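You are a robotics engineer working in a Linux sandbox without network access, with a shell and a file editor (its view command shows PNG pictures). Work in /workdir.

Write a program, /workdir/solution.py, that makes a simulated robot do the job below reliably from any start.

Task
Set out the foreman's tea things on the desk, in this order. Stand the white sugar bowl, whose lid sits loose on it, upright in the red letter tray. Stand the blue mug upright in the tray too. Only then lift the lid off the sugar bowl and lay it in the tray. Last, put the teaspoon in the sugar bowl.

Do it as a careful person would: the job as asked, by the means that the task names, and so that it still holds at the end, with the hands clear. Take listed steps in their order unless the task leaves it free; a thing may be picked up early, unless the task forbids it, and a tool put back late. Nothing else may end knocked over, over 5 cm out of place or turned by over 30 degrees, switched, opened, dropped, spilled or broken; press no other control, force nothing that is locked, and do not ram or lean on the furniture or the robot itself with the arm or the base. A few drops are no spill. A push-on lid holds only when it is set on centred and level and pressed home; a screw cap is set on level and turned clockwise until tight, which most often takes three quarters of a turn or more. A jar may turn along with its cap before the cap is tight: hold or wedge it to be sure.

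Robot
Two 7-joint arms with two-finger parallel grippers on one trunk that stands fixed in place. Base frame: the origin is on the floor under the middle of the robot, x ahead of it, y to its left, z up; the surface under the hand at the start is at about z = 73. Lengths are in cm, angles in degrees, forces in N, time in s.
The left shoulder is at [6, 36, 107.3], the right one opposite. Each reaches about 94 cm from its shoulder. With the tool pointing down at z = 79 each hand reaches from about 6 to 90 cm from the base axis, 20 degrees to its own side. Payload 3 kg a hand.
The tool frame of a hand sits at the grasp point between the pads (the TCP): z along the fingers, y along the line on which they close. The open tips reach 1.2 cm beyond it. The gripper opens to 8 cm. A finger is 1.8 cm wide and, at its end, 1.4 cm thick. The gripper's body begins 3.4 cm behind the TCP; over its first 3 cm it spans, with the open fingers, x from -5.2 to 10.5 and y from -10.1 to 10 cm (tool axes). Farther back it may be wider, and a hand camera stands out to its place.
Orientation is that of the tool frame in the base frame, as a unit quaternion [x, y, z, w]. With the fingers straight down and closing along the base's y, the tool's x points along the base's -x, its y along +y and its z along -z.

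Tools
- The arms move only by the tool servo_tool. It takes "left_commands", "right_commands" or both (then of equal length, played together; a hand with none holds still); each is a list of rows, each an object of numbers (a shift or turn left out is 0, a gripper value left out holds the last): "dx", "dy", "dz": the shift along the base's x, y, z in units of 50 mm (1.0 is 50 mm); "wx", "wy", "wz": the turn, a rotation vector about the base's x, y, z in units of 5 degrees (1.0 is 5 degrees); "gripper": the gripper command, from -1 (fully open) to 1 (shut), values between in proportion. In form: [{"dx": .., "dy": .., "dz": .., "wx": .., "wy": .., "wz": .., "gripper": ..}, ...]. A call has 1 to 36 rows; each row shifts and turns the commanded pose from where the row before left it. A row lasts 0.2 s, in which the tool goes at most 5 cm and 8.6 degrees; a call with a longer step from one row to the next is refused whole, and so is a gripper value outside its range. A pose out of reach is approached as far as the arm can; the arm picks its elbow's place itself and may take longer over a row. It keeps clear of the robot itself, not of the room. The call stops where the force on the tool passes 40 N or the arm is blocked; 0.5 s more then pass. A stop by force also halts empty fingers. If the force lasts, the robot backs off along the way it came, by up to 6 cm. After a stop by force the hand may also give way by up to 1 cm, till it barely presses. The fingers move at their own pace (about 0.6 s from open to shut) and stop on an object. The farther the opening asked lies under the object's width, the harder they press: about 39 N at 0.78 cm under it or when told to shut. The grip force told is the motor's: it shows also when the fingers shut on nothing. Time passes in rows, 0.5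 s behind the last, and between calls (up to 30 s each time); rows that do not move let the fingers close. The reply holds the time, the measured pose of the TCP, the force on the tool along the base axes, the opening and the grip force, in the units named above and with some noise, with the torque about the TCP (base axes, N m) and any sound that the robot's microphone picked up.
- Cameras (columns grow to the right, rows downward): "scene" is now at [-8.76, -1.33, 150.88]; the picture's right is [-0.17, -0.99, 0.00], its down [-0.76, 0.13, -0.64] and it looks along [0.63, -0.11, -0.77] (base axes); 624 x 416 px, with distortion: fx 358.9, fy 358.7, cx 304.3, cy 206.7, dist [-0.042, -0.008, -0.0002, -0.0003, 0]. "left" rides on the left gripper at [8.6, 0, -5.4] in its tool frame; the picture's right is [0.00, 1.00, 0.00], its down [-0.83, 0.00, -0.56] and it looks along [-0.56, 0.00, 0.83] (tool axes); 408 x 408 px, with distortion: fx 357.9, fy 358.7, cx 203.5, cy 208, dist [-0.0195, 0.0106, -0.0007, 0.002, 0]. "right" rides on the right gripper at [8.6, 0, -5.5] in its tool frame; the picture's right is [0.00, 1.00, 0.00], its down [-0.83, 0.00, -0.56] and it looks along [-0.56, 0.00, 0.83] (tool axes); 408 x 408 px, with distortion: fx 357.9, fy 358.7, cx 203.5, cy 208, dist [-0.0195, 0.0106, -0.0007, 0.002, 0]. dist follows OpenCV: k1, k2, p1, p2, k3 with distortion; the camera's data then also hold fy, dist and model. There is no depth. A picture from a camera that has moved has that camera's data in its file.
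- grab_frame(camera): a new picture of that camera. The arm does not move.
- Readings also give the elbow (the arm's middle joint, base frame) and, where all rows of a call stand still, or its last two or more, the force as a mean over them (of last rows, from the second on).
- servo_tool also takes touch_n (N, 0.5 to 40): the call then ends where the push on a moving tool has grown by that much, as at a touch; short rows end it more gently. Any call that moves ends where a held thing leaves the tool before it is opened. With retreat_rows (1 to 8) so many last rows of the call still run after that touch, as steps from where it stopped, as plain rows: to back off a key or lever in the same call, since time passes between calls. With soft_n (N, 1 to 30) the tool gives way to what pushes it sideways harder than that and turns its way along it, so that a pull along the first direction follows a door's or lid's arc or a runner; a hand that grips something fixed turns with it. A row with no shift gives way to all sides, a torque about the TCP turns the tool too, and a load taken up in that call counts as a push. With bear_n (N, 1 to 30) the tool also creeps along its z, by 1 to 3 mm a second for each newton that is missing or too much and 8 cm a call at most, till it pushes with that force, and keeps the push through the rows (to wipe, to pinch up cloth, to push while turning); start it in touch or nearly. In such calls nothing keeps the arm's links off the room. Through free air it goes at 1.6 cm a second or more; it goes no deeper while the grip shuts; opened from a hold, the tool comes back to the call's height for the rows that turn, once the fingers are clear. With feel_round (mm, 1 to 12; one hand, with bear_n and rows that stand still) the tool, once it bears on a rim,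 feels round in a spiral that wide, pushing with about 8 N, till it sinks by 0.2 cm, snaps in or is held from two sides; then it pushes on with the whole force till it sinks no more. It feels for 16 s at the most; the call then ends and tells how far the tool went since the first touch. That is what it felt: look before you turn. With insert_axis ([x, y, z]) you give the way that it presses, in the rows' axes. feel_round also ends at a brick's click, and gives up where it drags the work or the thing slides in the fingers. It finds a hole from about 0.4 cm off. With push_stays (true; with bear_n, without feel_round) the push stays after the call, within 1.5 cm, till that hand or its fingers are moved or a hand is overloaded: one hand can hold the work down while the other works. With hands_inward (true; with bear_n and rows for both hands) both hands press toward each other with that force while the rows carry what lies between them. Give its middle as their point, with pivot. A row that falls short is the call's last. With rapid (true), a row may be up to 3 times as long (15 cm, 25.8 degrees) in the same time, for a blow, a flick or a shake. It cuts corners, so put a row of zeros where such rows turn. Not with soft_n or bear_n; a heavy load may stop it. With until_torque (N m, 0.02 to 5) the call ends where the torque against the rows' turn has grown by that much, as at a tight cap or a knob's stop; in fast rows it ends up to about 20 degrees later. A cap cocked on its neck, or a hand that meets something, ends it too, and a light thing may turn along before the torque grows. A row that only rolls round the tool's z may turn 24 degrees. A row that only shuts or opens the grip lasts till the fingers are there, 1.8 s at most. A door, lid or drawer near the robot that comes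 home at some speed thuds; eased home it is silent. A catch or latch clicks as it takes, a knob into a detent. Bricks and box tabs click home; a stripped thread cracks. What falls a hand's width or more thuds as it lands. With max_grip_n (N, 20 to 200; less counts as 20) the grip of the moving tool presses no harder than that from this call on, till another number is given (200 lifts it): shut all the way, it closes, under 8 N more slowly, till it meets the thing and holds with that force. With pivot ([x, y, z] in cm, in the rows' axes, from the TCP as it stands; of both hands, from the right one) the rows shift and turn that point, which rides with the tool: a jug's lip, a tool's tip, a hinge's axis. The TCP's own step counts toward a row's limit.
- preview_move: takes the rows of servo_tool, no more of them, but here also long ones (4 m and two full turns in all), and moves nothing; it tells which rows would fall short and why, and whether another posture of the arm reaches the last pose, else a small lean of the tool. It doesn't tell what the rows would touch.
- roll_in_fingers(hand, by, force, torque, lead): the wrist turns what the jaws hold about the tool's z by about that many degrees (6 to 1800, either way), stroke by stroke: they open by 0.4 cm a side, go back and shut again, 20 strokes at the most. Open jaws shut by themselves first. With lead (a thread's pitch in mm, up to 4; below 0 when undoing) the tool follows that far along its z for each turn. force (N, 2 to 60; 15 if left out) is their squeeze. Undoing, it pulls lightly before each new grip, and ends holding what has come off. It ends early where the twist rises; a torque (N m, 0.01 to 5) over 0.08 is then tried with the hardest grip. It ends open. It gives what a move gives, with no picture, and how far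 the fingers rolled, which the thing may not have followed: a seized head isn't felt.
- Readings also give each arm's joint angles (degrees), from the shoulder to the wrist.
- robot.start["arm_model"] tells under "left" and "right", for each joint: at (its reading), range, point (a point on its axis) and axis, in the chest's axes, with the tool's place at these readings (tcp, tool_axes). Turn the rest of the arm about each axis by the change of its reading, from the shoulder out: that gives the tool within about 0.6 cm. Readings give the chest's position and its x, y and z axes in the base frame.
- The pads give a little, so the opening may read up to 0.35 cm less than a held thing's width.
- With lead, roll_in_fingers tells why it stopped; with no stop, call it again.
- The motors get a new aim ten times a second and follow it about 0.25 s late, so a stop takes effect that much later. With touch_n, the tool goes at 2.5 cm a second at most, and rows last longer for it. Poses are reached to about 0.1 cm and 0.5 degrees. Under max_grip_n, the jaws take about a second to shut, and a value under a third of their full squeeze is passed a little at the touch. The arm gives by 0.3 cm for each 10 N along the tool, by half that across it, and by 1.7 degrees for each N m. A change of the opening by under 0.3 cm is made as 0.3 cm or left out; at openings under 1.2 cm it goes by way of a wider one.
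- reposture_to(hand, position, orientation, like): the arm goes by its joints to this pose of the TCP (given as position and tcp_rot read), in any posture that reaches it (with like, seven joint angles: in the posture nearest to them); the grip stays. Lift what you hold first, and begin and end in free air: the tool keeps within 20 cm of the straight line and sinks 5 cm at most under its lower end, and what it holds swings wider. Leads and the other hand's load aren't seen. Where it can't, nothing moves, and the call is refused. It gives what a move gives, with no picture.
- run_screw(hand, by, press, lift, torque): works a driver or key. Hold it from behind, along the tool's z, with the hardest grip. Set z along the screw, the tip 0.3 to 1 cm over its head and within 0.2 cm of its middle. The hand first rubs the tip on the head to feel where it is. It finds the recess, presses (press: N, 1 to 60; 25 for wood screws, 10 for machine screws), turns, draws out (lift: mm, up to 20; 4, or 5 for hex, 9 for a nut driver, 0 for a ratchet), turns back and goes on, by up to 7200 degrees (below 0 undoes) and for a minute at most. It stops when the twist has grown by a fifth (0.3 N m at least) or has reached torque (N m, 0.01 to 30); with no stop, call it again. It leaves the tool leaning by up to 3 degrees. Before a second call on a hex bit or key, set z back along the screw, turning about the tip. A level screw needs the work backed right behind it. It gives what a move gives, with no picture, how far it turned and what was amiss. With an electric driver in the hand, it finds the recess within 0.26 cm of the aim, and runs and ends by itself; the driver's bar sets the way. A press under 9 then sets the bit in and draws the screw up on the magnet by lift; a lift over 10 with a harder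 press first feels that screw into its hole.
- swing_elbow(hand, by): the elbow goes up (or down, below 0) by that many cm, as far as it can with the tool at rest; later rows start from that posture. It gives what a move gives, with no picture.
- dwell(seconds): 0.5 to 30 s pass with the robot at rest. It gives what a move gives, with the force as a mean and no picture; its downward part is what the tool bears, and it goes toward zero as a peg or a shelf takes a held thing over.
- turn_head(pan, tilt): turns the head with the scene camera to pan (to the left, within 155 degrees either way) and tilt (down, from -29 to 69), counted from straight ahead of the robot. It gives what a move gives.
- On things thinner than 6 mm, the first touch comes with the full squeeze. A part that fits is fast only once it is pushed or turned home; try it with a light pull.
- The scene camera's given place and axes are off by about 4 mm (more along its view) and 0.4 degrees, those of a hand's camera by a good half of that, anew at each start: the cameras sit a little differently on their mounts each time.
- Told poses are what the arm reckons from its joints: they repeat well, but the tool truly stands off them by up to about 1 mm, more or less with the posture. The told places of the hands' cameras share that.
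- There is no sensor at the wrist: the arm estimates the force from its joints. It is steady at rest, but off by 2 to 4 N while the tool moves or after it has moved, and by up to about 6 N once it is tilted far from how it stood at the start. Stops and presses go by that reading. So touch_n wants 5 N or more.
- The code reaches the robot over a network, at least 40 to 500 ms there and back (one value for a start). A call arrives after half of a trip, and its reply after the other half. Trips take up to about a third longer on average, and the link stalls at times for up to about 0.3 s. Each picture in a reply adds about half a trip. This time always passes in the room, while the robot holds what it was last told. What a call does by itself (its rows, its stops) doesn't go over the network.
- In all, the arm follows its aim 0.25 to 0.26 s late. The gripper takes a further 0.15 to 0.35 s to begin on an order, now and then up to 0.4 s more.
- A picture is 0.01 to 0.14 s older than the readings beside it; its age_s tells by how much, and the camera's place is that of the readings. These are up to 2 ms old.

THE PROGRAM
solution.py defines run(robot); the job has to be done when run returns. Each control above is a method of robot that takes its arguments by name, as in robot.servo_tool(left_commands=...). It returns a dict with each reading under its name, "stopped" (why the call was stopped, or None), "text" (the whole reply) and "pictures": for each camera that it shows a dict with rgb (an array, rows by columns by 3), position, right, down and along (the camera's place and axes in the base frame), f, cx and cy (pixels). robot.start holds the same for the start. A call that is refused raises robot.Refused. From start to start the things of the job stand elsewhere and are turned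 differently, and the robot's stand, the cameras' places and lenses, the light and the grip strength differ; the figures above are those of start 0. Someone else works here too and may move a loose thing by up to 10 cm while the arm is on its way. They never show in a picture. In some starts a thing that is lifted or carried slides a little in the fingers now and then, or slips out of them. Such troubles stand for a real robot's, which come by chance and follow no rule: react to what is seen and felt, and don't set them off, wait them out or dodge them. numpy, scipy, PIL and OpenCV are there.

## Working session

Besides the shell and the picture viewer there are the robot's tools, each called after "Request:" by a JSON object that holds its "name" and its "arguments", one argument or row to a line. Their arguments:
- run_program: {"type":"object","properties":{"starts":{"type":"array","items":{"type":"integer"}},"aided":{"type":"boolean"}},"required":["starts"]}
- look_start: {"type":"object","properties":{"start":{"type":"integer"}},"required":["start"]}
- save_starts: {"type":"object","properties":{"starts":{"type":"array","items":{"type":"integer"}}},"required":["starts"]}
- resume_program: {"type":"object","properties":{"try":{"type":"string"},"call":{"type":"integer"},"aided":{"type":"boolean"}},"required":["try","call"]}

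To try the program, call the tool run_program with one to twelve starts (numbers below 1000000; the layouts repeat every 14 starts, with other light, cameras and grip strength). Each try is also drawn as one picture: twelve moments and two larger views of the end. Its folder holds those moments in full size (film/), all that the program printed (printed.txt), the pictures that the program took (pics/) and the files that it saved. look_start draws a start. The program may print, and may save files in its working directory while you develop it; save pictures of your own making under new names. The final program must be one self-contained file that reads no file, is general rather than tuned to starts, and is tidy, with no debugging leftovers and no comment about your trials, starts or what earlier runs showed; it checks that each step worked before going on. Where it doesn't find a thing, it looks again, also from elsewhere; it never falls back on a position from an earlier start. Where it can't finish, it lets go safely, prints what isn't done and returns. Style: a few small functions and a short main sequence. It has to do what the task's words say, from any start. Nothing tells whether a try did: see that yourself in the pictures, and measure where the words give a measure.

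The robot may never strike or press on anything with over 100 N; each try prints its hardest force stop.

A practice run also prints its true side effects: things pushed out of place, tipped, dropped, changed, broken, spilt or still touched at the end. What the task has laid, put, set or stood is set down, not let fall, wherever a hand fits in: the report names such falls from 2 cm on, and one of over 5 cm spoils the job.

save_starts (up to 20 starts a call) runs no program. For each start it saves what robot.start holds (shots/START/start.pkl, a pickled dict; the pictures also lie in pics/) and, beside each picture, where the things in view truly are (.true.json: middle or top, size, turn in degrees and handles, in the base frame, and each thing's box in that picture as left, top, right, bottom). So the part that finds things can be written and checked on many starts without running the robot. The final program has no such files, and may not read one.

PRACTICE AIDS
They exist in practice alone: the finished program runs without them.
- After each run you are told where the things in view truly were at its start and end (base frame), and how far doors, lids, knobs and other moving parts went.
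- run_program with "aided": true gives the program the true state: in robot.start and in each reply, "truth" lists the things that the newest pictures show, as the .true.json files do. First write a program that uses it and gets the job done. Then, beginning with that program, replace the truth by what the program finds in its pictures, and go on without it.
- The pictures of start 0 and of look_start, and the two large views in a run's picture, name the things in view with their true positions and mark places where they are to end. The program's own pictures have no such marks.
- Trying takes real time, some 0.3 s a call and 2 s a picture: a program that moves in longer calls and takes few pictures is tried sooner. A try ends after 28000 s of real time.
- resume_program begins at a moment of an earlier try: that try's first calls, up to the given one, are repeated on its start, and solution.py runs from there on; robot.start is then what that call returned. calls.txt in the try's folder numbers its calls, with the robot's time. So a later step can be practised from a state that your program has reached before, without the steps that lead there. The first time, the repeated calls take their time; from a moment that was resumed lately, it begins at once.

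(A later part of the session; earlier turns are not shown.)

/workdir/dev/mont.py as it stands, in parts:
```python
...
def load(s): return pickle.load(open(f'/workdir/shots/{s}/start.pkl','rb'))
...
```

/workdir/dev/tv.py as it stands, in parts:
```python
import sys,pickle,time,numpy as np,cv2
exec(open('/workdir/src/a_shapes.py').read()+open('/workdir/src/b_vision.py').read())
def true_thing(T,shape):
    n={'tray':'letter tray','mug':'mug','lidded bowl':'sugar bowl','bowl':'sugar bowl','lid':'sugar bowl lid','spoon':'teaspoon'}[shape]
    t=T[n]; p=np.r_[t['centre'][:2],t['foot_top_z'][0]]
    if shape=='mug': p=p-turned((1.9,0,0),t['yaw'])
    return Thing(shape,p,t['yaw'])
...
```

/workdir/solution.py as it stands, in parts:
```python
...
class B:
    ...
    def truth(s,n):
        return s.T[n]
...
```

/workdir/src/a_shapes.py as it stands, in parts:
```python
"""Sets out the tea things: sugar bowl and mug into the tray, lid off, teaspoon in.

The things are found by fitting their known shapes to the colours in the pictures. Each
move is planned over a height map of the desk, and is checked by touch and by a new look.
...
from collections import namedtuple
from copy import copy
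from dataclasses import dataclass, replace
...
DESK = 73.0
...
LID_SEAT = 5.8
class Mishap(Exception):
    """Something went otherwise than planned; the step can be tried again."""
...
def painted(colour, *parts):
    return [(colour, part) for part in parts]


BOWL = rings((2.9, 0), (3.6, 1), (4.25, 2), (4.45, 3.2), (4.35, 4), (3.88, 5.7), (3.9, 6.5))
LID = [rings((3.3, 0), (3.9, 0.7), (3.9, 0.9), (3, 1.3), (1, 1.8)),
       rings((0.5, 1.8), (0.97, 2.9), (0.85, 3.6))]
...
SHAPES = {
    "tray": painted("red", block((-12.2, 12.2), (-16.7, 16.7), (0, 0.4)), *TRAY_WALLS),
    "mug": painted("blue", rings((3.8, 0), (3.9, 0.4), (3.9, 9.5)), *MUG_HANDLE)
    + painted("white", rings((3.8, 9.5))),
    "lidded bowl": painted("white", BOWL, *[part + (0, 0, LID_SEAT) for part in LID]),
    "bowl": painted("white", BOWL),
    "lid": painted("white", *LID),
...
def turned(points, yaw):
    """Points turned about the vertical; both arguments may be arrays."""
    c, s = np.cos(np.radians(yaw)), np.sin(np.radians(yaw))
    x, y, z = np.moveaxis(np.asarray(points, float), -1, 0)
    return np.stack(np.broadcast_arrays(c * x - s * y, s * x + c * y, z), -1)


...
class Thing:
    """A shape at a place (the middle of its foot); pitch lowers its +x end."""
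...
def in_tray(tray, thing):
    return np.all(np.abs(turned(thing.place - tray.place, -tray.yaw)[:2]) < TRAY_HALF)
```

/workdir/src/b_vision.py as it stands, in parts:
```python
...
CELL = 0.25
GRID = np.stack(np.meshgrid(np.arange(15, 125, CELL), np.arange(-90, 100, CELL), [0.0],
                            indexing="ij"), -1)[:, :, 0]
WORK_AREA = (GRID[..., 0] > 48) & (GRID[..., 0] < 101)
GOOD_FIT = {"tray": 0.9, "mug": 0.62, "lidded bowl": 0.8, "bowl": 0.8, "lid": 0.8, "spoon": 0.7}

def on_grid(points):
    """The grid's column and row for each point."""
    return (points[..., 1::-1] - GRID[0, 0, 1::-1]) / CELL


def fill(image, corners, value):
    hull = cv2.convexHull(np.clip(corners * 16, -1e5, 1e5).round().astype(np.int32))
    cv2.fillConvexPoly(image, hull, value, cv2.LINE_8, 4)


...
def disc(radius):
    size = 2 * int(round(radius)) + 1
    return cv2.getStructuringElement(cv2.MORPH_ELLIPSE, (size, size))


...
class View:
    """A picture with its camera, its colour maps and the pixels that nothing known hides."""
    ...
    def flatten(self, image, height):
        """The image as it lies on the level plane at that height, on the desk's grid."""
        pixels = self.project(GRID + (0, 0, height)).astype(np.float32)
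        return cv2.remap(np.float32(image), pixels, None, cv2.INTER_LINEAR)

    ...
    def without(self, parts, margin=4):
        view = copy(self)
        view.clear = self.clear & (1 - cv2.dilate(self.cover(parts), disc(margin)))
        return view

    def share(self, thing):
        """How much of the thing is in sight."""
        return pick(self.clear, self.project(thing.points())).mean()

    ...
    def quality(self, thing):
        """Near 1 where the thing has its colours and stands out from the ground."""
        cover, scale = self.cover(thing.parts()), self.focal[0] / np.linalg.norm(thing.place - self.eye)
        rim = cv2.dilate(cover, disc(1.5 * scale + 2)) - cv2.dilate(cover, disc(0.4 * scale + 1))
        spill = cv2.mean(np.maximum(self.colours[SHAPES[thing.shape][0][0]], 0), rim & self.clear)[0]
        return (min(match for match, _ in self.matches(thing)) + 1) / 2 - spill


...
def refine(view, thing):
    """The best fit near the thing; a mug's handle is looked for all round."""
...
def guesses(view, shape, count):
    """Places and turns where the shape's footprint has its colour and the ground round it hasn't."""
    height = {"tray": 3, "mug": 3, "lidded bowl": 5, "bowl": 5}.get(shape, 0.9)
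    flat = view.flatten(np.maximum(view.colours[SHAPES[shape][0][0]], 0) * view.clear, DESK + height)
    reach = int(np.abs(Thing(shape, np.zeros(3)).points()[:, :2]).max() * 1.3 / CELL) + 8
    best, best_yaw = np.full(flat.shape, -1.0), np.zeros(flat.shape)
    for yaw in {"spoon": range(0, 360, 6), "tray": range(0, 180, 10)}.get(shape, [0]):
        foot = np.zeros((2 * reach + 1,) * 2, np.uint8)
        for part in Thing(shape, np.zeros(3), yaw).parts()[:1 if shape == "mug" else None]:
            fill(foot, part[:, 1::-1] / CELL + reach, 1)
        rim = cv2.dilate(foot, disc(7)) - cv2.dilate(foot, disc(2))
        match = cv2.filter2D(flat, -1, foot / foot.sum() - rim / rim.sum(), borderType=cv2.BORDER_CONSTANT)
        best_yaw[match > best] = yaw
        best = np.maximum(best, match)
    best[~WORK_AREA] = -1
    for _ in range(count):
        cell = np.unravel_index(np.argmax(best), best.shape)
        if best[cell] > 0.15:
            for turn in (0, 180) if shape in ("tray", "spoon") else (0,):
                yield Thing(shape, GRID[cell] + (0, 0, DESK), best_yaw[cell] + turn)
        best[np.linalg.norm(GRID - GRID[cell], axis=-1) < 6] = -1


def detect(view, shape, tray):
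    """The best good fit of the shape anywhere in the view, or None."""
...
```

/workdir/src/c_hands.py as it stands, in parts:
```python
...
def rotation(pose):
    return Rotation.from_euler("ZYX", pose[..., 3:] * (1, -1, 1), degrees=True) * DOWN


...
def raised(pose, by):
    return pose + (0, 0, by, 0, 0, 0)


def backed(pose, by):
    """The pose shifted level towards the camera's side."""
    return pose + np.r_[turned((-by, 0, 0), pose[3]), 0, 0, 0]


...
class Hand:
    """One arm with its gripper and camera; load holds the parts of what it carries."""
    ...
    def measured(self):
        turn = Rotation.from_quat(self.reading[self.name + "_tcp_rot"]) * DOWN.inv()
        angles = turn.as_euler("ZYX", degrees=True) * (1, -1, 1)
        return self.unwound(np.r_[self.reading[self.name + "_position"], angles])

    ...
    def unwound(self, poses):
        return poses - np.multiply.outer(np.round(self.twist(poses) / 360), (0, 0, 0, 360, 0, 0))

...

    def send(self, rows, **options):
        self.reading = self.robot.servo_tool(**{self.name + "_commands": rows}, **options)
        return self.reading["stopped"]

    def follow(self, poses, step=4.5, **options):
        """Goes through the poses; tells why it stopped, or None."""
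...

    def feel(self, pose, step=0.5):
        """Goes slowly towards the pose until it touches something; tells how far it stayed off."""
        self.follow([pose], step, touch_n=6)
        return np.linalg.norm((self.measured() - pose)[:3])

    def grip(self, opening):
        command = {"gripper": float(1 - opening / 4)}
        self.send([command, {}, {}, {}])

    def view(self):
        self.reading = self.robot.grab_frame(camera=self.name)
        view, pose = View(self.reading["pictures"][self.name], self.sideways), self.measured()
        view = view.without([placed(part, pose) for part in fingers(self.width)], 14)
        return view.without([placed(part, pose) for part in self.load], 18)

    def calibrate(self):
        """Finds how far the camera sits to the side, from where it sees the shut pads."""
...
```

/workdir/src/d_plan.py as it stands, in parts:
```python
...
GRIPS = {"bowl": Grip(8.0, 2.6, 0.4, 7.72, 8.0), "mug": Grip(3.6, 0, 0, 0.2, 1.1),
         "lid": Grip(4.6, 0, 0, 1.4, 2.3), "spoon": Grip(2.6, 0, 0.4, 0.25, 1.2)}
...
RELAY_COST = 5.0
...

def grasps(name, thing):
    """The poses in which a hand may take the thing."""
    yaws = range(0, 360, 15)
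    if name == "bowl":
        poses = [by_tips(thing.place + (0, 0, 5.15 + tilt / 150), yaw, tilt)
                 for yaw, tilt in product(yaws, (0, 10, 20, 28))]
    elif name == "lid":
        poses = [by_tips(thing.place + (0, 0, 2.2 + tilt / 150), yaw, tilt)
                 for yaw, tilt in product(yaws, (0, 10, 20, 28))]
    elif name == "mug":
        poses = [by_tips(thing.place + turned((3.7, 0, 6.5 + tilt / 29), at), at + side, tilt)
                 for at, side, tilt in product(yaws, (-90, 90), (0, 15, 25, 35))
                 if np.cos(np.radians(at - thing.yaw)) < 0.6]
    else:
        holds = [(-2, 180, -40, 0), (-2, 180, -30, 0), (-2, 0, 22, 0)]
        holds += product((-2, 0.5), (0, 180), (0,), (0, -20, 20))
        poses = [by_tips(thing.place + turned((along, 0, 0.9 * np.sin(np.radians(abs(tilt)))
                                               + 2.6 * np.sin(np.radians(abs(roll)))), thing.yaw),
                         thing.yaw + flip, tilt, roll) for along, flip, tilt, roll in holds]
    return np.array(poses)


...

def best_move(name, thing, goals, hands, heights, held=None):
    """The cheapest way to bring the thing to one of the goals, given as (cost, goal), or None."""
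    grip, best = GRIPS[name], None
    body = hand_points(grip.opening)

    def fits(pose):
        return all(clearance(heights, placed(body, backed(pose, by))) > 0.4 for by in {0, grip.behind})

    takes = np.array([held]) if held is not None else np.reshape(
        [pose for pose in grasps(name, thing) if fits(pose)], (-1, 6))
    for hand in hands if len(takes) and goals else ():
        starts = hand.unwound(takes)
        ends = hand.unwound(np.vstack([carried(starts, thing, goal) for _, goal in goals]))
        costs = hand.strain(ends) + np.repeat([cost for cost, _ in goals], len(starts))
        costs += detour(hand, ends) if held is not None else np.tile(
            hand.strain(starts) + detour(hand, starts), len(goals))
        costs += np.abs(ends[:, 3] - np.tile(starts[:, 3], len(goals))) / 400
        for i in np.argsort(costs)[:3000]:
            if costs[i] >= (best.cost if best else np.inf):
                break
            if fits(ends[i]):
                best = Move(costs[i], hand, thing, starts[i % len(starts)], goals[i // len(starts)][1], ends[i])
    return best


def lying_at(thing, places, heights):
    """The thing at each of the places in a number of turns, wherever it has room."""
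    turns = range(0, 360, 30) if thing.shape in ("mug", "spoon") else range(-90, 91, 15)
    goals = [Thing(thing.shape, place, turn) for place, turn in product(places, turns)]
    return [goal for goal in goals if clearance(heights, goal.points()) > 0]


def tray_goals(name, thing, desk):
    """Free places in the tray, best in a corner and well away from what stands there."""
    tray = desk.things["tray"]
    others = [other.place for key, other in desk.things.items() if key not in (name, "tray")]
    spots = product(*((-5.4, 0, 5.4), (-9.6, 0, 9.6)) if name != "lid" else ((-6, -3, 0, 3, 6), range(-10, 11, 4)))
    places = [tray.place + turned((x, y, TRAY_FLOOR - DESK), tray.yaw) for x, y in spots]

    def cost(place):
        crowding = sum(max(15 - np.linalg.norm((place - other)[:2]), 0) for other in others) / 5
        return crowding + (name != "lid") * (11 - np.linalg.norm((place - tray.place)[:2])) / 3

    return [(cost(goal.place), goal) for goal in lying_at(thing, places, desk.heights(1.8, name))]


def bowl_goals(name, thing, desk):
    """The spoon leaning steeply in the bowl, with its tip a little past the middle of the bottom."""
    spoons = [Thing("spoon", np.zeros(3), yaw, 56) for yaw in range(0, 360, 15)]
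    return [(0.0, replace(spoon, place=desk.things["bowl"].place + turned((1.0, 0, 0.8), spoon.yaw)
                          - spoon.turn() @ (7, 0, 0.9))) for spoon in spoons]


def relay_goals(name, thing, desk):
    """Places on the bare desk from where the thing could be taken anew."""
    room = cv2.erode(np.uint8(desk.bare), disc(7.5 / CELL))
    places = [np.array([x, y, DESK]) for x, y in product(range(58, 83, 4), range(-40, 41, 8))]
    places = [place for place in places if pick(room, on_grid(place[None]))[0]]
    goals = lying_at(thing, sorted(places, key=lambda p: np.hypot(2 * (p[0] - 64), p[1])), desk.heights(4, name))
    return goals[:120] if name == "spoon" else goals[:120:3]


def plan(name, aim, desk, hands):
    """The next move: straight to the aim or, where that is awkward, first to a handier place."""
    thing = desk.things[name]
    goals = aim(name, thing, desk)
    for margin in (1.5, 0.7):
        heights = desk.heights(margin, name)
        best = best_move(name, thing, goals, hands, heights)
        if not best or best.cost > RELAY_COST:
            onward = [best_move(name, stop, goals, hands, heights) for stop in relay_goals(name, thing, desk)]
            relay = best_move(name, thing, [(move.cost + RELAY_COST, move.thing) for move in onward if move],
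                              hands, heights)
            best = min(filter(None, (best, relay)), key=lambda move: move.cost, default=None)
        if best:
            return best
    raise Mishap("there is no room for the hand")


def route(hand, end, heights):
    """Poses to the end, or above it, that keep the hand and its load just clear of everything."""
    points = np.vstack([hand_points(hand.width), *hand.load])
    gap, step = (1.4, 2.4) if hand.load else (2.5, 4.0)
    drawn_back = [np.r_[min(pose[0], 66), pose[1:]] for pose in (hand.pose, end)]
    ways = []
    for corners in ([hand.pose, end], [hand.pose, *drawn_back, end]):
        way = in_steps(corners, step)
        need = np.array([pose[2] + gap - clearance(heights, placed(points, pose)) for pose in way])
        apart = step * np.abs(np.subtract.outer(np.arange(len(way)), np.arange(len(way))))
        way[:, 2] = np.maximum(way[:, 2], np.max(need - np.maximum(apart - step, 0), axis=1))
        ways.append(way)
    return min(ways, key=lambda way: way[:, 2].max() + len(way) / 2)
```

```bash
cd /workdir
python3 - <<'E'
s=open('src/a_shapes.py').read()
s=s.replace('''    "lidded bowl": painted("white", BOWL, *[part + (0, 0, LID_SEAT) for part in LID]),\n''','')
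open('src/a_shapes.py','w').write(s)
s=open('src/b_vision.py').read()
s=s.replace('"lidded bowl": 0.8, ','').replace('"lidded bowl": 5, ','')
open('src/b_vision.py','w').write(s)
s=open('src/c_hands.py').read()
s=s.replace('''    def send(self''','''    def is_over(self, pose):
        gap = np.abs(pose - self.pose)
        return np.hypot(gap[0], gap[1]) < 1.5 and gap[3:].sum() < 8

    def send(self''')
s=s.replace('''    def feel(self, pose, step=0.5):
        """Goes slowly towards the pose until it touches something; tells how far it stayed off."""
        self.follow([pose], step, touch_n=6)
        return np.linalg.norm((self.measured() - pose)[:3])
''','''    def lower(self, pose, step=0.5):
        """Lines up over the pose and goes down until it touches; tells how far it stayed above."""
        self.move(raised(pose, self.pose[2] - pose[2]))
        self.follow([pose], step, touch_n=6)
        return self.measured()[2] - pose[2]
''')
s=s.replace('''        command = {"gripper": float(1 - opening / 4)}
        self.send([command, {}, {}, {}])
''','''        self.send([{"gripper": float(1 - opening / 4)}, {}, {}, {}])
''')
open('src/c_hands.py','w').write(s)
s=open('src/d_plan.py').read()
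a=s.index('def plan(');b=s.index('def route(')
s=s[:a]+'''def plan(name, desk, hands, held=None):
    """The next move: straight to the goal or, where that is awkward, first to a handier place."""
    thing = desk.things[name]
    goals = bowl_goals(desk) if name == "spoon" else tray_goals(name, desk)
    for margin in (1.5, 0.7):
        heights = desk.heights(margin, name)
        best = best_move(thing, goals, hands, heights, held)
        if not best or best.cost > RELAY_COST:
            onward = filter(None, (best_move(stop, goals, hands, heights) for stop in relay_stops(name, desk)))
            relay = best_move(thing, [(move.cost + RELAY_COST, move.thing) for move in onward], hands, heights, held)
            best = min(filter(None, (best, relay)), key=lambda move: move.cost, default=None)
        if best:
            return best
    raise Mishap("there is no room for the hand")


'''+s[b:]
s=s.replace('def grasps(name, thing):','def grasps(thing):').replace('if name == "bowl":','if thing.shape == "bowl":').replace('elif name == "lid":','elif thing.shape == "lid":').replace('elif name == "mug":','elif thing.shape == "mug":')
s=s.replace('def best_move(name, thing,','def best_move(thing,').replace('grip, best = GRIPS[name], None','grip, best = GRIPS[thing.shape], None')
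s=s.replace('''    takes = np.array([held]) if held is not None else np.reshape(
        [pose for pose in grasps(name, thing) if fits(pose)], (-1, 6))
    for hand in hands if len(takes) and goals else ():
        starts = hand.unwound(takes)''','''    takes = [held.grasp] if held else [pose for pose in grasps(thing) if fits(pose)]
    if not takes or not goals:
        return None
    for hand in [held.hand] if held else hands:
        starts = hand.unwound(np.array(takes))''')
s=s.replace('if held is not None else np.tile','if held else np.tile')
s=s.replace('''def lying_at(thing, places, heights):
    """The thing at each of the places in a number of turns, wherever it has room."""
    turns = range(0, 360, 30) if thing.shape in ("mug", "spoon") else range(-90, 91, 15)
    goals = [Thing(thing.shape, place, turn) for place, turn in product(places, turns)]
''','''def lying_at(shape, places, heights):
    """The shape at each of the places in a number of turns, wherever it has room."""
    turns = range(0, 360, 30) if shape in ("mug", "spoon") else range(-90, 91, 15)
    goals = [Thing(shape, place, turn) for place, turn in product(places, turns)]
''')
s=s.replace('def tray_goals(name, thing, desk):','def tray_goals(name, desk):').replace('def bowl_goals(name, thing, desk):','def bowl_goals(desk):').replace('def relay_goals(name, thing, desk):','def relay_stops(name, desk):').replace('lying_at(thing,','lying_at(name,')
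s=s.replace('''[other.place for key, other in desk.things.items() if key not in (name, "tray")]''','''[other.place for other in desk.others(name, "tray")]''')
open('src/d_plan.py','w').write(s)
E
cat > src/e_job.py <<'E'


# ---------------------------------------------------------------- the desk and the job

SURVEY = [("left", 54, 45), ("left", 54, 15), ("right", 54, -10), ("right", 54, -35)]
SEARCH = [("right", 66, -20), ("right", 44, -15), ("left", 44, 25), ("left", 64, 5), ("left", 66, 35)]
STEPS = {"bowl": "the sugar bowl is not in the tray", "mug": "the mug is not in the tray",
         "lid": "the lid is not in the tray", "spoon": "the teaspoon is not in the sugar bowl"}


class Desk:
    """What is known of the desk: the things of the job, bare wood and other clutter."""

    def __init__(self):
        self.things, self.lost = {}, dict.fromkeys(SHAPES)
        self.lid_on, self.held = True, None
        self.bare, self.covered = np.zeros((2, *GRID.shape[:2]), bool)

    def note(self, thing):
        self.things[thing.shape] = thing
        self.lost.pop(thing.shape, None)
        if thing.shape == "bowl" and self.lid_on:
            self.note(Thing("lid", thing.place + (0, 0, LID_SEAT)))

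    def forget(self, name):
        if name in self.things:
            self.lost[name] = self.things.pop(name).place
        if name == "bowl" and self.lid_on:
            self.forget("lid")

    def others(self, *but):
        """All things but these, the one in the hand and a lid on either."""
        but = {*but, self.held}
        if "bowl" in but and self.lid_on:
            but.add("lid")
        return [thing for name, thing in self.things.items() if name not in but]

    def parts(self, *but):
        """The parts of the other things, without the tray's floor."""
        return [part for thing in self.others(*but) for part in thing.parts()[thing.shape == "tray":]]

    def heights(self, margin, *but):
        """A height map of the other things, widened by the margin; clutter counts as tall."""
        heights = np.full(GRID.shape[:2], DESK - 0.6, np.float32)
        for part in sorted(self.parts(*but), key=lambda part: part[:, 2].max()):
            fill(heights, on_grid(part), part[:, 2].max())
        front = np.median(GRID[np.argmax(self.bare, axis=0), 0, 0][self.bare.any(0)]) if self.bare.any() else 0
        clutter = np.uint8(self.covered & ~self.bare & (GRID[..., 0] > front + 3) | (GRID[..., 0] > 102))
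        clutter = cv2.dilate(cv2.erode(clutter, disc(1.5 / CELL)), disc(3 / CELL))
        return np.maximum(cv2.dilate(heights, disc(margin / CELL)), clutter * (DESK + 35))

    def note_ground(self, view, clutter=False):
        clear = view.without([part for thing in self.others() for part in thing.parts()], 8).clear
        self.bare |= view.flatten(view.colours["wood"] * clear, DESK) > 0.9
        self.covered |= clutter & (view.flatten((1 - view.colours["wood"]) * clear, DESK) > 0.9)

    def track(self, view, name):
        """Fits the thing anew if it should be in sight, and forgets it if it isn't there."""
        view = view.without(self.parts(name) if name == "spoon" else self.parts(name, "tray"))
        thing = self.things.get(name)
        if thing and view.share(thing) < (0.8 if name == "tray" else 0.55):
            return False
        thing = thing and refine(view, thing)
        if not thing or view.quality(thing) < GOOD_FIT[name]:
            thing = detect(view, name, self.things.get("tray"))
        self.note(thing) if thing else self.forget(name)
        return thing is not None

    def update(self, view):
        """Brings everything up to date from the view; tells which things were seen."""
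        names = [name for name in SHAPES if name != self.held and not (name == "lid" and self.lid_on)]
        seen = {name for name in names if self.track(view, name)}
        self.note_ground(view)
        return seen

    def is_done(self, name):
        thing = self.things.get(name)
        if name == "spoon":
            return bool(thing and thing.pitch)
        return bool(thing and "tray" in self.things and in_tray(self.things["tray"], thing)
                    and not (name == "lid" and self.lid_on))


class Job:
    """The two hands at work on the desk."""

    def __init__(self, robot):
        self.hands = {name: Hand(robot, name) for name in ("left", "right")}
        self.desk, self.held = Desk(), None

    def rest(self, but=None):
        for hand in self.hands.values():
            if hand is not but and not hand.is_over(hand.rest):
                hand.move(*route(hand, hand.rest, self.desk.heights(2.5)))

    def travel(self, hand, pose):
        self.rest(but=hand)
        hand.move(*route(hand, hand.unwound(pose), self.desk.heights(2.5)))

    def look_from(self, side, x, y):
        self.travel(self.hands[side], np.array([x, y, DESK + 43, 0, 0, 0]))
        view = self.hands[side].view()
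        self.desk.update(view)
        return view

    def look_at(self, hand, place):
        x, y, _ = place - hand.shoulder
        yaw = np.degrees(np.arctan2(y, x))
        over = hand.shoulder + turned((min(np.hypot(x, y) - 5, 72), 0, 0), yaw)
        self.travel(hand, np.r_[over[:2], DESK + 25, yaw, 0, 0])
        return self.desk.update(hand.view())

    def survey(self):
        """Calibrates the cameras and maps the whole desk."""
        for hand in self.hands.values():
            hand.calibrate()
        for view in [self.look_from(*spot) for spot in SURVEY]:
            self.desk.note_ground(view, clutter=True)

    def search(self):
        """Looks for what is missing: where it last was, then all over the desk."""
        for name, place in list(self.desk.lost.items()):
            if name in self.desk.lost and place is not None:
                self.look_at(self.hands["left" if place[1] > 0 else "right"], place)
        for spot in SURVEY + SEARCH:
            if self.desk.lost:
                self.look_from(*spot)
        if "lid" in self.desk.lost and "bowl" in self.desk.things:
            self.desk.lid_on = True
            self.desk.note(self.desk.things["bowl"])

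    def hover(self, name, levels):
        """Goes over the planned pose and looks from each of the levels, till the plan holds."""
        looks = 0
        for _ in range(10):
            for needed in {name, "tray", "bowl"} & set(self.desk.lost):
                raise Mishap(f"the {needed} is not to be seen")
            move = plan(name, self.desk, self.hands.values(), self.held)
            pose = move.release if self.held else backed(move.grasp, GRIPS[name].behind)
            looks *= move.hand.is_over(pose)
            if looks == len(levels):
                return move
            self.travel(move.hand, raised(pose, levels[looks]))
            if not self.held and abs(move.hand.width - GRIPS[name].opening) > 0.3:
                move.hand.grip(GRIPS[name].opening)
            self.desk.update(move.hand.view())
            looks += 1
        raise Mishap("each look changes the plan")

    def take(self, name):
        move, grip = self.hover(name, (9, 3)), GRIPS[name]
        hand, self.held = move.hand, move
        if hand.lower(raised(backed(move.grasp, grip.behind), grip.beyond)) > 0.4:
            raise Mishap("the fingers met something")
        hand.move(raised(move.grasp, grip.beyond), step=0.6)
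        if grip.beyond and hand.lower(raised(move.grasp, -grip.beyond), 0.15) > grip.beyond + 0.3:
            raise Mishap("the fingers did not get low enough")
        hand.grip(0)
        if not grip.least < hand.width < grip.most:
            raise Mishap("the fingers missed it")
        before = self.desk.others()
        self.desk.held = name
        self.desk.lid_on &= name != "lid"
        hand.load = [rotation(move.grasp).inv().apply(part - move.grasp[:3])
                     for thing in before if not any(thing is other for other in self.desk.others())
                     for part in thing.parts()]
        hand.move(raised(hand.pose, 1.5), step=0.7)
        if hand.width < grip.least:
            raise Mishap("it slid in the fingers")

    def put(self, name):
        move = self.hover(name, (1.5,))
        if move.hand.lower(raised(move.release, 0.6)) < 0.2:
            move.hand.lower(raised(move.release, -0.6), 0.15)
        if move.hand.width < GRIPS[name].least / 2:
            raise Mishap("it slipped out")
        if move.hand.pose[2] > move.release[2] + 1.5:
            raise Mishap("it came down on something")
        self.release()
        self.desk.note(move.goal)
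        if name == "spoon" and move.goal.pitch:
            self.desk.held = "spoon"
            self.look_at(move.hand, move.goal.place)
            return
        if name not in self.look_at(move.hand, move.goal.place):
            self.desk.forget(name)

    def release(self):
        """Opens the fingers and draws them out the way they came."""
        hand, grip = self.held.hand, GRIPS[self.held.thing.shape]
        hand.grip(grip.opening)
        hand.load, self.held, self.desk.held = [], None, None
        out = raised(backed(hand.pose, grip.behind), grip.beyond)
        hand.follow([raised(hand.pose, grip.beyond), out], 0.8)
        hand.follow([raised(out, 7)], 2)

    def recover(self):
        """After a mishap: puts back what is still in the hand, lets go and leaves the thing to be found anew."""
        if not self.held:
            return
        hand, name = self.held.hand, self.held.thing.shape
        if hand.load:
            hand.grip(0)
            if hand.width > GRIPS[name].least / 2:
                with suppress(Mishap):
                    self.travel(hand, raised(self.held.grasp, 1.5))
                    hand.lower(raised(self.held.grasp, -0.6), 0.3)
        self.release()
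        self.desk.lid_on &= name != "lid"
        self.desk.forget(name)

    def bring(self, name):
        """Brings the thing to where it belongs, and starts over after any mishap."""
        for _ in range(8):
            try:
                self.search()
                if self.desk.is_done(name):
                    break
                self.take(name)
                self.put(name)
                if name == "spoon" and self.desk.is_done(name):
                    break
            except Mishap as mishap:
                print(f"{name}: {mishap}")
                self.recover()
        return self.desk.is_done(name)


def run(robot):
    job = Job(robot)
    job.survey()
    for name in STEPS:
        if not job.bring(name):
            break
    job.rest()
    for name, complaint in STEPS.items():
        if not job.desk.is_done(name):
            print("Not done:", complaint)
E
sed -i 's/^from copy import copy/from contextlib import suppress\nfrom copy import copy/' src/a_shapes.py
cat > dev/wrap.py <<'E'


# ======== DEV WRAPPER
import pickle as _pk, time as _tm, traceback as _tb
_LOG=[]; _T={}; _N=[0]; _R=[None]
def _log(*a):
    with open('log.txt','a') as f: print(*a,file=f)
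_TN={'tray':'letter tray','mug':'mug','bowl':'sugar bowl','lid':'sugar bowl lid','spoon':'teaspoon'}
def _true(shape):
    t=_T.get(_TN[shape])
    if not t: return None
    p=np.r_[t['centre'][:2],t['foot_top_z'][0]]
    if shape=='mug': p=p-turned((1.9,0,0),t['yaw'])
    return Thing(shape,p,t['yaw'])
def _upd(r):
    _R[0]=r; _T.update({t['name']:t for t in r.get('truth',[]) or []})
_send=Hand.send
def _send2(self,rows,**o):
    s=_send(self,rows,**o); r=self.reading; _upd(r)
    _log(f"  {r['clock']:.1f} {self.name[0]} n={len(rows)} {'T' if o else ''} {np.round(self.measured(),2).tolist()} F={r[self.name+'_force']} w={self.width} j={np.round(r[self.name+'_joint angles']).astype(int).tolist()}", ('STOP '+s[:70]) if s else '', r.get('sound','') or r.get('sounds',''))
    if 'microphone' in r['text'] or 'sound' in r['text'] or 'heard' in r['text']: _log('   TEXT',r['text'][-200:].replace('\n',' / '))
    return s
Hand.send=_send2
_view=Hand.view
def _view2(self):
    v=_view(self); _upd(self.reading); v.hand=self; v.reading=self.reading; return v
Hand.view=_view2
_update=Desk.update
def _update2(self,view):
    _N[0]+=1; t0=_tm.process_time()
    before={k:(t.shape,t.place,t.yaw,t.pitch) for k,t in self.things.items()}
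    seen=_update(self,view); line=f'LOOK {_N[0]} {_tm.process_time()-t0:.1f}s'
    for n in seen:
        t=self.things[n]; tt=_true(n); line+=f' | {n} q{view.without(self.parts(n,"tray")).quality(t):.2f}'
        if tt: line+=f' e={np.round(t.place-tt.place,2).tolist()}'+(f' {(t.yaw-tt.yaw+180)%360-180:.0f}' if n not in('bowl','lid') else '')
        else: line+=f' at {np.round(t.place,1).tolist()} {t.yaw:.0f}'
    _log(line,'lost',list(self.lost))
    r=view.reading; h=view.hand
    _pk.dump(dict(pic=r['pictures'][h.name],sideways=h.sideways,clear=np.packbits(view.clear),truth=r.get('truth'),before=before,lid_on=self.lid_on,held=self.held,pose=h.measured(),
        after={k:(t.shape,t.place,t.yaw,t.pitch) for k,t in self.things.items()}),open(f'v{_N[0]:02d}.pkl','wb'))
    return seen
Desk.update=_update2
_plan=plan
def plan(name,desk,hands,held=None):
    t0=_tm.process_time(); m=_plan(name,desk,hands,held)
    _log(f'PLAN {name} {m.hand.name} c={m.cost:.1f} g={np.round(m.grasp,1).tolist()} r={np.round(m.release,1).tolist()} goal={np.round(m.goal.place,1).tolist()},{m.goal.yaw:.0f} {_tm.process_time()-t0:.1f}s')
    return m
_cal=Hand.calibrate
def _cal2(self):
    _cal(self); _log('CAL',self.name,round(self.sideways,3))
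Hand.calibrate=_cal2
_rel=Job.release
def _rel2(self):
    n=self.held.thing.shape; _log('RELEASE',n,_T.get(_TN[n])); _rel(self)
Job.release=_rel2
_rec=Job.recover
def _rec2(self):
    _log('MISHAP',_tb.format_exc().splitlines()[-1]); _rec(self)
Job.recover=_rec2
_sur=Job.survey
def _sur2(self):
    _sur(self); d=self.desk
    _pk.dump(dict(bare=np.packbits(d.bare),covered=np.packbits(d.covered),things={k:(t.shape,t.place,t.yaw,t.pitch) for k,t in d.things.items()}),open('desk.pkl','wb'))
Job.survey=_sur2
E
cat > build.sh <<'E'
#!/bin/bash
cd /workdir; cat src/a_shapes.py src/b_vision.py src/c_hands.py src/d_plan.py src/e_job.py > dev/core.py
cp dev/core.py solution.py; [ "$1" = dev ] && cat dev/wrap.py >> solution.py
python3 -c "import ast;ast.parse(open('solution.py').read())"; wc -l dev/core.py
E
chmod +x build.sh; ./build.sh dev
cat > dev/offl.py <<'E'
import sys,pickle,time
sys.path.insert(0,'/workdir/dev')
from core import *
def true_thing(T,shape):
    n={'tray':'letter tray','mug':'mug','bowl':'sugar bowl','lid':'sugar bowl lid','spoon':'teaspoon'}[shape]
    t=T[n]; p=np.r_[t['centre'][:2],t['foot_top_z'][0]]
    if shape=='mug': p=p-turned((1.9,0,0),t['yaw'])
    return Thing(shape,p,t['yaw'])
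class FR:
    start={'left_position':[35,48,108],'right_position':[35,-48,108],'left_tcp_rot':[0,1,0,0],'right_tcp_rot':[0,1,0,0],'left_grip_width':8,'right_grip_width':8}
def survey(s,verbose=True):
    T=pickle.load(open(f'/workdir/runs/006_start{s}/truth.pkl','rb'))
    d=Desk(); vs=[]
    for n in ('l0','l1','r0','r1'):
        r=pickle.load(open(f'/workdir/runs/006_start{s}/g_{n}.pkl','rb'))
        class R2(FR):
            def grab_frame(self,camera): return r
        h=Hand(R2(),'left' if n[0]=='l' else 'right'); t0=time.time(); v=h.view(); vs.append(v)
        seen=d.update(v); line=f'{s:2d} {n} {time.time()-t0:.1f}s'
        for k in sorted(seen):
            t=d.things[k]; tt=true_thing(T,k); e=t.place-tt.place
            line+=f' | {k} {v.without(d.parts(k,"tray")).quality(t):.2f} {e[0]:.1f} {e[1]:.1f} {(t.yaw-tt.yaw+180)%360-180 if k!="bowl" else 0:.0f}'
        if verbose: print(line,list(d.lost))
    for v in vs: d.note_ground(v,True)
    return d,T
if __name__=='__main__':
    ims=[]
    for s in map(int,sys.argv[1:]):
        d,T=survey(s)
        pickle.dump(d,open(f'/workdir/dev/desk{s}.pkl','wb'))
        h=d.heights(0.1); im=np.dstack([np.clip((h-72)*20,0,255),d.bare*90,(h>100)*255]).astype(np.uint8)[::-1,::-1]
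        ims.append(cv2.resize(im,None,fx=.66,fy=.66))
    while len(ims)%3: ims.append(ims[0]*0)
    cv2.imwrite('/workdir/dev/v.png',np.vstack([np.hstack(ims[i:i+3]) for i in range(0,len(ims),3)]))
E
python3 dev/offl.py 0 1 2 3 4 5 6 7 8 9 10 11
```

```text
832 dev/core.pyTraceback (most recent call last):
  File "/workdir/dev/offl.py", line 29, in <module>
    d,T=survey(s)
        ~~~~~~^^^
  File "/workdir/dev/offl.py", line 18, in survey
    h=Hand(R2(),'left' if n[0]=='l' else 'right'); t0=time.time(); v=h.view(); vs.append(v)
                                                                     ~~~~~~^^
  File "/workdir/dev/core.py", line 425, in view
    view, pose = View(self.reading["pictures"][self.name], self.sideways), self.measured()
                                                                           ~~~~~~~~~~~~~^^
  File "/workdir/dev/core.py", line 357, in measured
    turn = Rotation.from_quat(self.reading[self.name + "_tcp_rot"]) * DOWN.inv()
                              ~~~~~~~~~~~~^^^^^^^^^^^^^^^^^^^^^^^^
KeyError: 'left_tcp_rot'
```

```bash
cd /workdir; python3 -c "
import pickle
r=pickle.load(open('runs/006_start0/g_l0.pkl','rb')); print({k:(v if k not in('pictures','truth') else '...') for k,v in r.items()})"; wc -l src/*.py
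```

```text
{'stopped': None, 'text': 'taken', 'taken': '', 'truth': '...', 'pictures': '...'}
  106 src/a_shapes.py
  187 src/b_vision.py
  149 src/c_hands.py
  152 src/d_plan.py
  238 src/e_job.py
  832 total
```

```bash
cd /workdir; python3 - <<'E'
s=open('src/c_hands.py').read()
s=s.replace('''        self.reading = self.robot.grab_frame(camera=self.name)
        view, pose = View(self.reading["pictures"][self.name], self.sideways), self.measured()
''','''        picture = self.robot.grab_frame(camera=self.name)["pictures"][self.name]
        view, pose = View(picture, self.sideways), self.measured()
''')
open('src/c_hands.py','w').write(s)
s=open('dev/wrap.py').read()
s=s.replace('''    v=_view(self); _upd(self.reading); v.hand=self; v.reading=self.reading; return v
''','''    rb=self.robot
    class P:
        def grab_frame(_,**k):
            r=rb.grab_frame(**k); _upd(r); return r
    self.robot=P(); v=_view(self); self.robot=rb; v.hand=self; v.reading=_R[0]; return v
''')
open('dev/wrap.py','w').write(s)
s=open('dev/offl.py').read()
s=s.replace("h=Hand(R2(),'left' if n[0]=='l' else 'right');","R2.start=dict(FR.start); hn='left' if n[0]=='l' else 'right'; R2.start[hn+'_position']=[54,{'l0':45,'l1':15,'r0':-10,'r1':-35}[n],116]; h=Hand(R2(),hn);")
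open('dev/offl.py','w').write(s)
E
./build.sh dev; python3 dev/offl.py 0 1 2 3 4 5 6 7 8 9 10 11
```

```text
832 dev/core.py
 0 l0 5.5s | mug 0.92 -0.0 -0.0 -1 | spoon 0.96 0.0 -0.0 -0 ['tray', 'bowl', 'lid']
 0 l1 1.1s | bowl 1.00 0.2 -0.2 0 | mug 0.88 0.0 -0.0 0 | spoon 0.98 0.1 -0.1 0 ['tray']
 0 r0 1.2s | bowl 0.97 -0.0 0.1 0 ['tray']
 0 r1 1.4s | tray 0.96 0.2 -0.1 1 []
 1 l0 3.4s | mug 0.89 0.1 -0.1 1 | spoon 0.97 -0.1 -0.0 1 ['tray', 'bowl', 'lid']
 1 l1 0.9s | bowl 0.99 0.2 -0.0 0 | spoon 0.96 -0.2 -0.0 1 ['tray']
 1 r0 0.8s | bowl 0.97 0.3 -0.1 0 | tray 0.95 0.5 -0.4 -180 []
 1 r1 1.1s | tray 0.95 0.5 -0.3 0 []
 2 l0 4.2s | mug 0.92 0.1 -0.2 -4 | spoon 0.91 -0.4 -0.2 1 ['tray', 'bowl', 'lid']
 2 l1 1.9s | bowl 1.00 0.1 -0.1 0 | mug 0.96 -0.1 0.0 -3 ['tray']
 2 r0 1.6s | bowl 0.98 0.2 0.2 0 ['tray']
 2 r1 1.6s | tray 0.96 0.2 -0.0 0 []
 3 l0 3.5s | mug 0.81 0.4 -0.3 1 ['tray', 'bowl', 'lid', 'spoon']
 3 l1 4.0s | bowl 1.00 0.8 -0.5 0 | mug 0.89 0.3 0.1 22 | spoon 0.91 0.3 -0.2 0 ['tray']
 3 r0 1.5s | bowl 0.95 -0.1 0.0 0 ['tray']
 3 r1 1.6s | tray 0.96 0.1 -0.1 -1 []
 4 l0 3.7s | mug 0.90 -0.8 0.1 6 ['tray', 'bowl', 'lid', 'spoon']
 4 l1 3.1s | bowl 0.98 -0.3 -0.0 0 | mug 0.84 -0.7 -0.2 6 | spoon 0.74 -0.6 -0.0 0 ['tray']
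 4 r0 0.8s | bowl 0.98 -0.1 0.0 0 | spoon 0.76 -0.3 -0.4 1 | tray 0.97 0.5 -0.4 -0 []
 4 r1 0.2s | tray 0.95 -0.6 0.0 -1 []
 5 l0 2.5s ['tray', 'mug', 'bowl', 'lid', 'spoon']
 5 l1 2.9s | bowl 0.98 0.0 -0.3 0 | mug 0.87 -0.1 -0.2 2 | spoon 0.89 -0.6 -0.3 -0 ['tray']
 5 r0 0.8s | bowl 0.93 0.2 0.3 0 | mug 0.92 0.0 0.1 -14 | spoon 0.94 -0.2 -0.2 0 | tray 0.97 0.4 -0.1 0 []
 5 r1 0.1s []
 6 l0 2.6s | mug 0.90 0.4 0.2 1 | spoon 0.85 0.3 0.2 0 ['tray', 'bowl', 'lid']
 6 l1 1.1s | bowl 1.00 0.5 0.2 0 | mug 0.92 0.3 0.2 2 | spoon 0.85 0.2 0.1 0 ['tray']
 6 r0 0.6s | bowl 0.98 0.1 0.3 0 | tray 0.96 0.8 0.1 -0 []
 6 r1 0.2s | tray 0.94 -0.6 0.3 -1 []
 7 l0 2.8s | mug 0.90 0.1 0.1 2 | spoon 0.93 0.2 -0.4 -0 ['tray', 'bowl', 'lid']
 7 l1 1.2s | bowl 0.97 0.2 -0.3 0 | mug 0.84 -0.1 -0.3 3 | spoon 0.89 0.0 -1.1 1 ['tray']
 7 r0 0.8s | bowl 0.97 0.5 0.7 0 | tray 0.95 0.9 0.5 1 []
 7 r1 0.1s []
 8 l0 2.6s | mug 0.82 -0.0 0.1 -1 | spoon 0.82 -0.1 0.0 0 ['tray', 'bowl', 'lid']
 8 l1 0.8s | bowl 0.99 0.2 0.1 0 | spoon 0.81 -0.1 -0.1 -0 ['tray']
 8 r0 0.6s | bowl 0.98 -0.1 0.2 0 | tray 0.98 0.2 -0.1 0 []
 8 r1 0.1s []
 9 l0 2.9s | mug 0.93 0.2 0.0 4 | spoon 0.87 -0.1 -0.1 0 ['tray', 'bowl', 'lid']
 9 l1 1.4s | bowl 0.98 0.4 -0.1 0 | mug 0.85 0.2 0.0 2 | spoon 0.89 0.1 -0.3 -0 ['tray']
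 9 r0 0.9s | bowl 0.97 0.0 0.1 0 | tray 0.94 -0.5 -0.2 0 []
 9 r1 0.2s | tray 0.96 -0.6 0.1 -0 []
10 l0 3.3s | mug 0.88 0.6 -0.4 -3 | spoon 0.91 0.2 -0.4 -0 ['tray', 'bowl', 'lid']
10 l1 0.7s | bowl 1.00 0.5 -0.2 0 | mug 0.91 0.5 0.1 -4 | spoon 0.82 0.1 -0.2 0 ['tray']
10 r0 0.7s | bowl 0.99 0.3 0.6 0 ['tray']
10 r1 0.6s | tray 0.96 0.4 0.2 -1 []
11 l0 3.0s | spoon 0.92 -0.1 0.5 0 ['tray', 'mug', 'bowl', 'lid']
11 l1 0.9s | bowl 0.97 0.1 0.3 0 | mug 0.89 -0.3 0.4 1 | spoon 0.93 -0.0 0.2 0 ['tray']
11 r0 0.8s | bowl 0.99 0.3 -0.2 0 | mug 0.90 0.1 -0.1 2 ['tray']
11 r1 0.6s | tray 0.97 0.3 -0.4 -0 []
```

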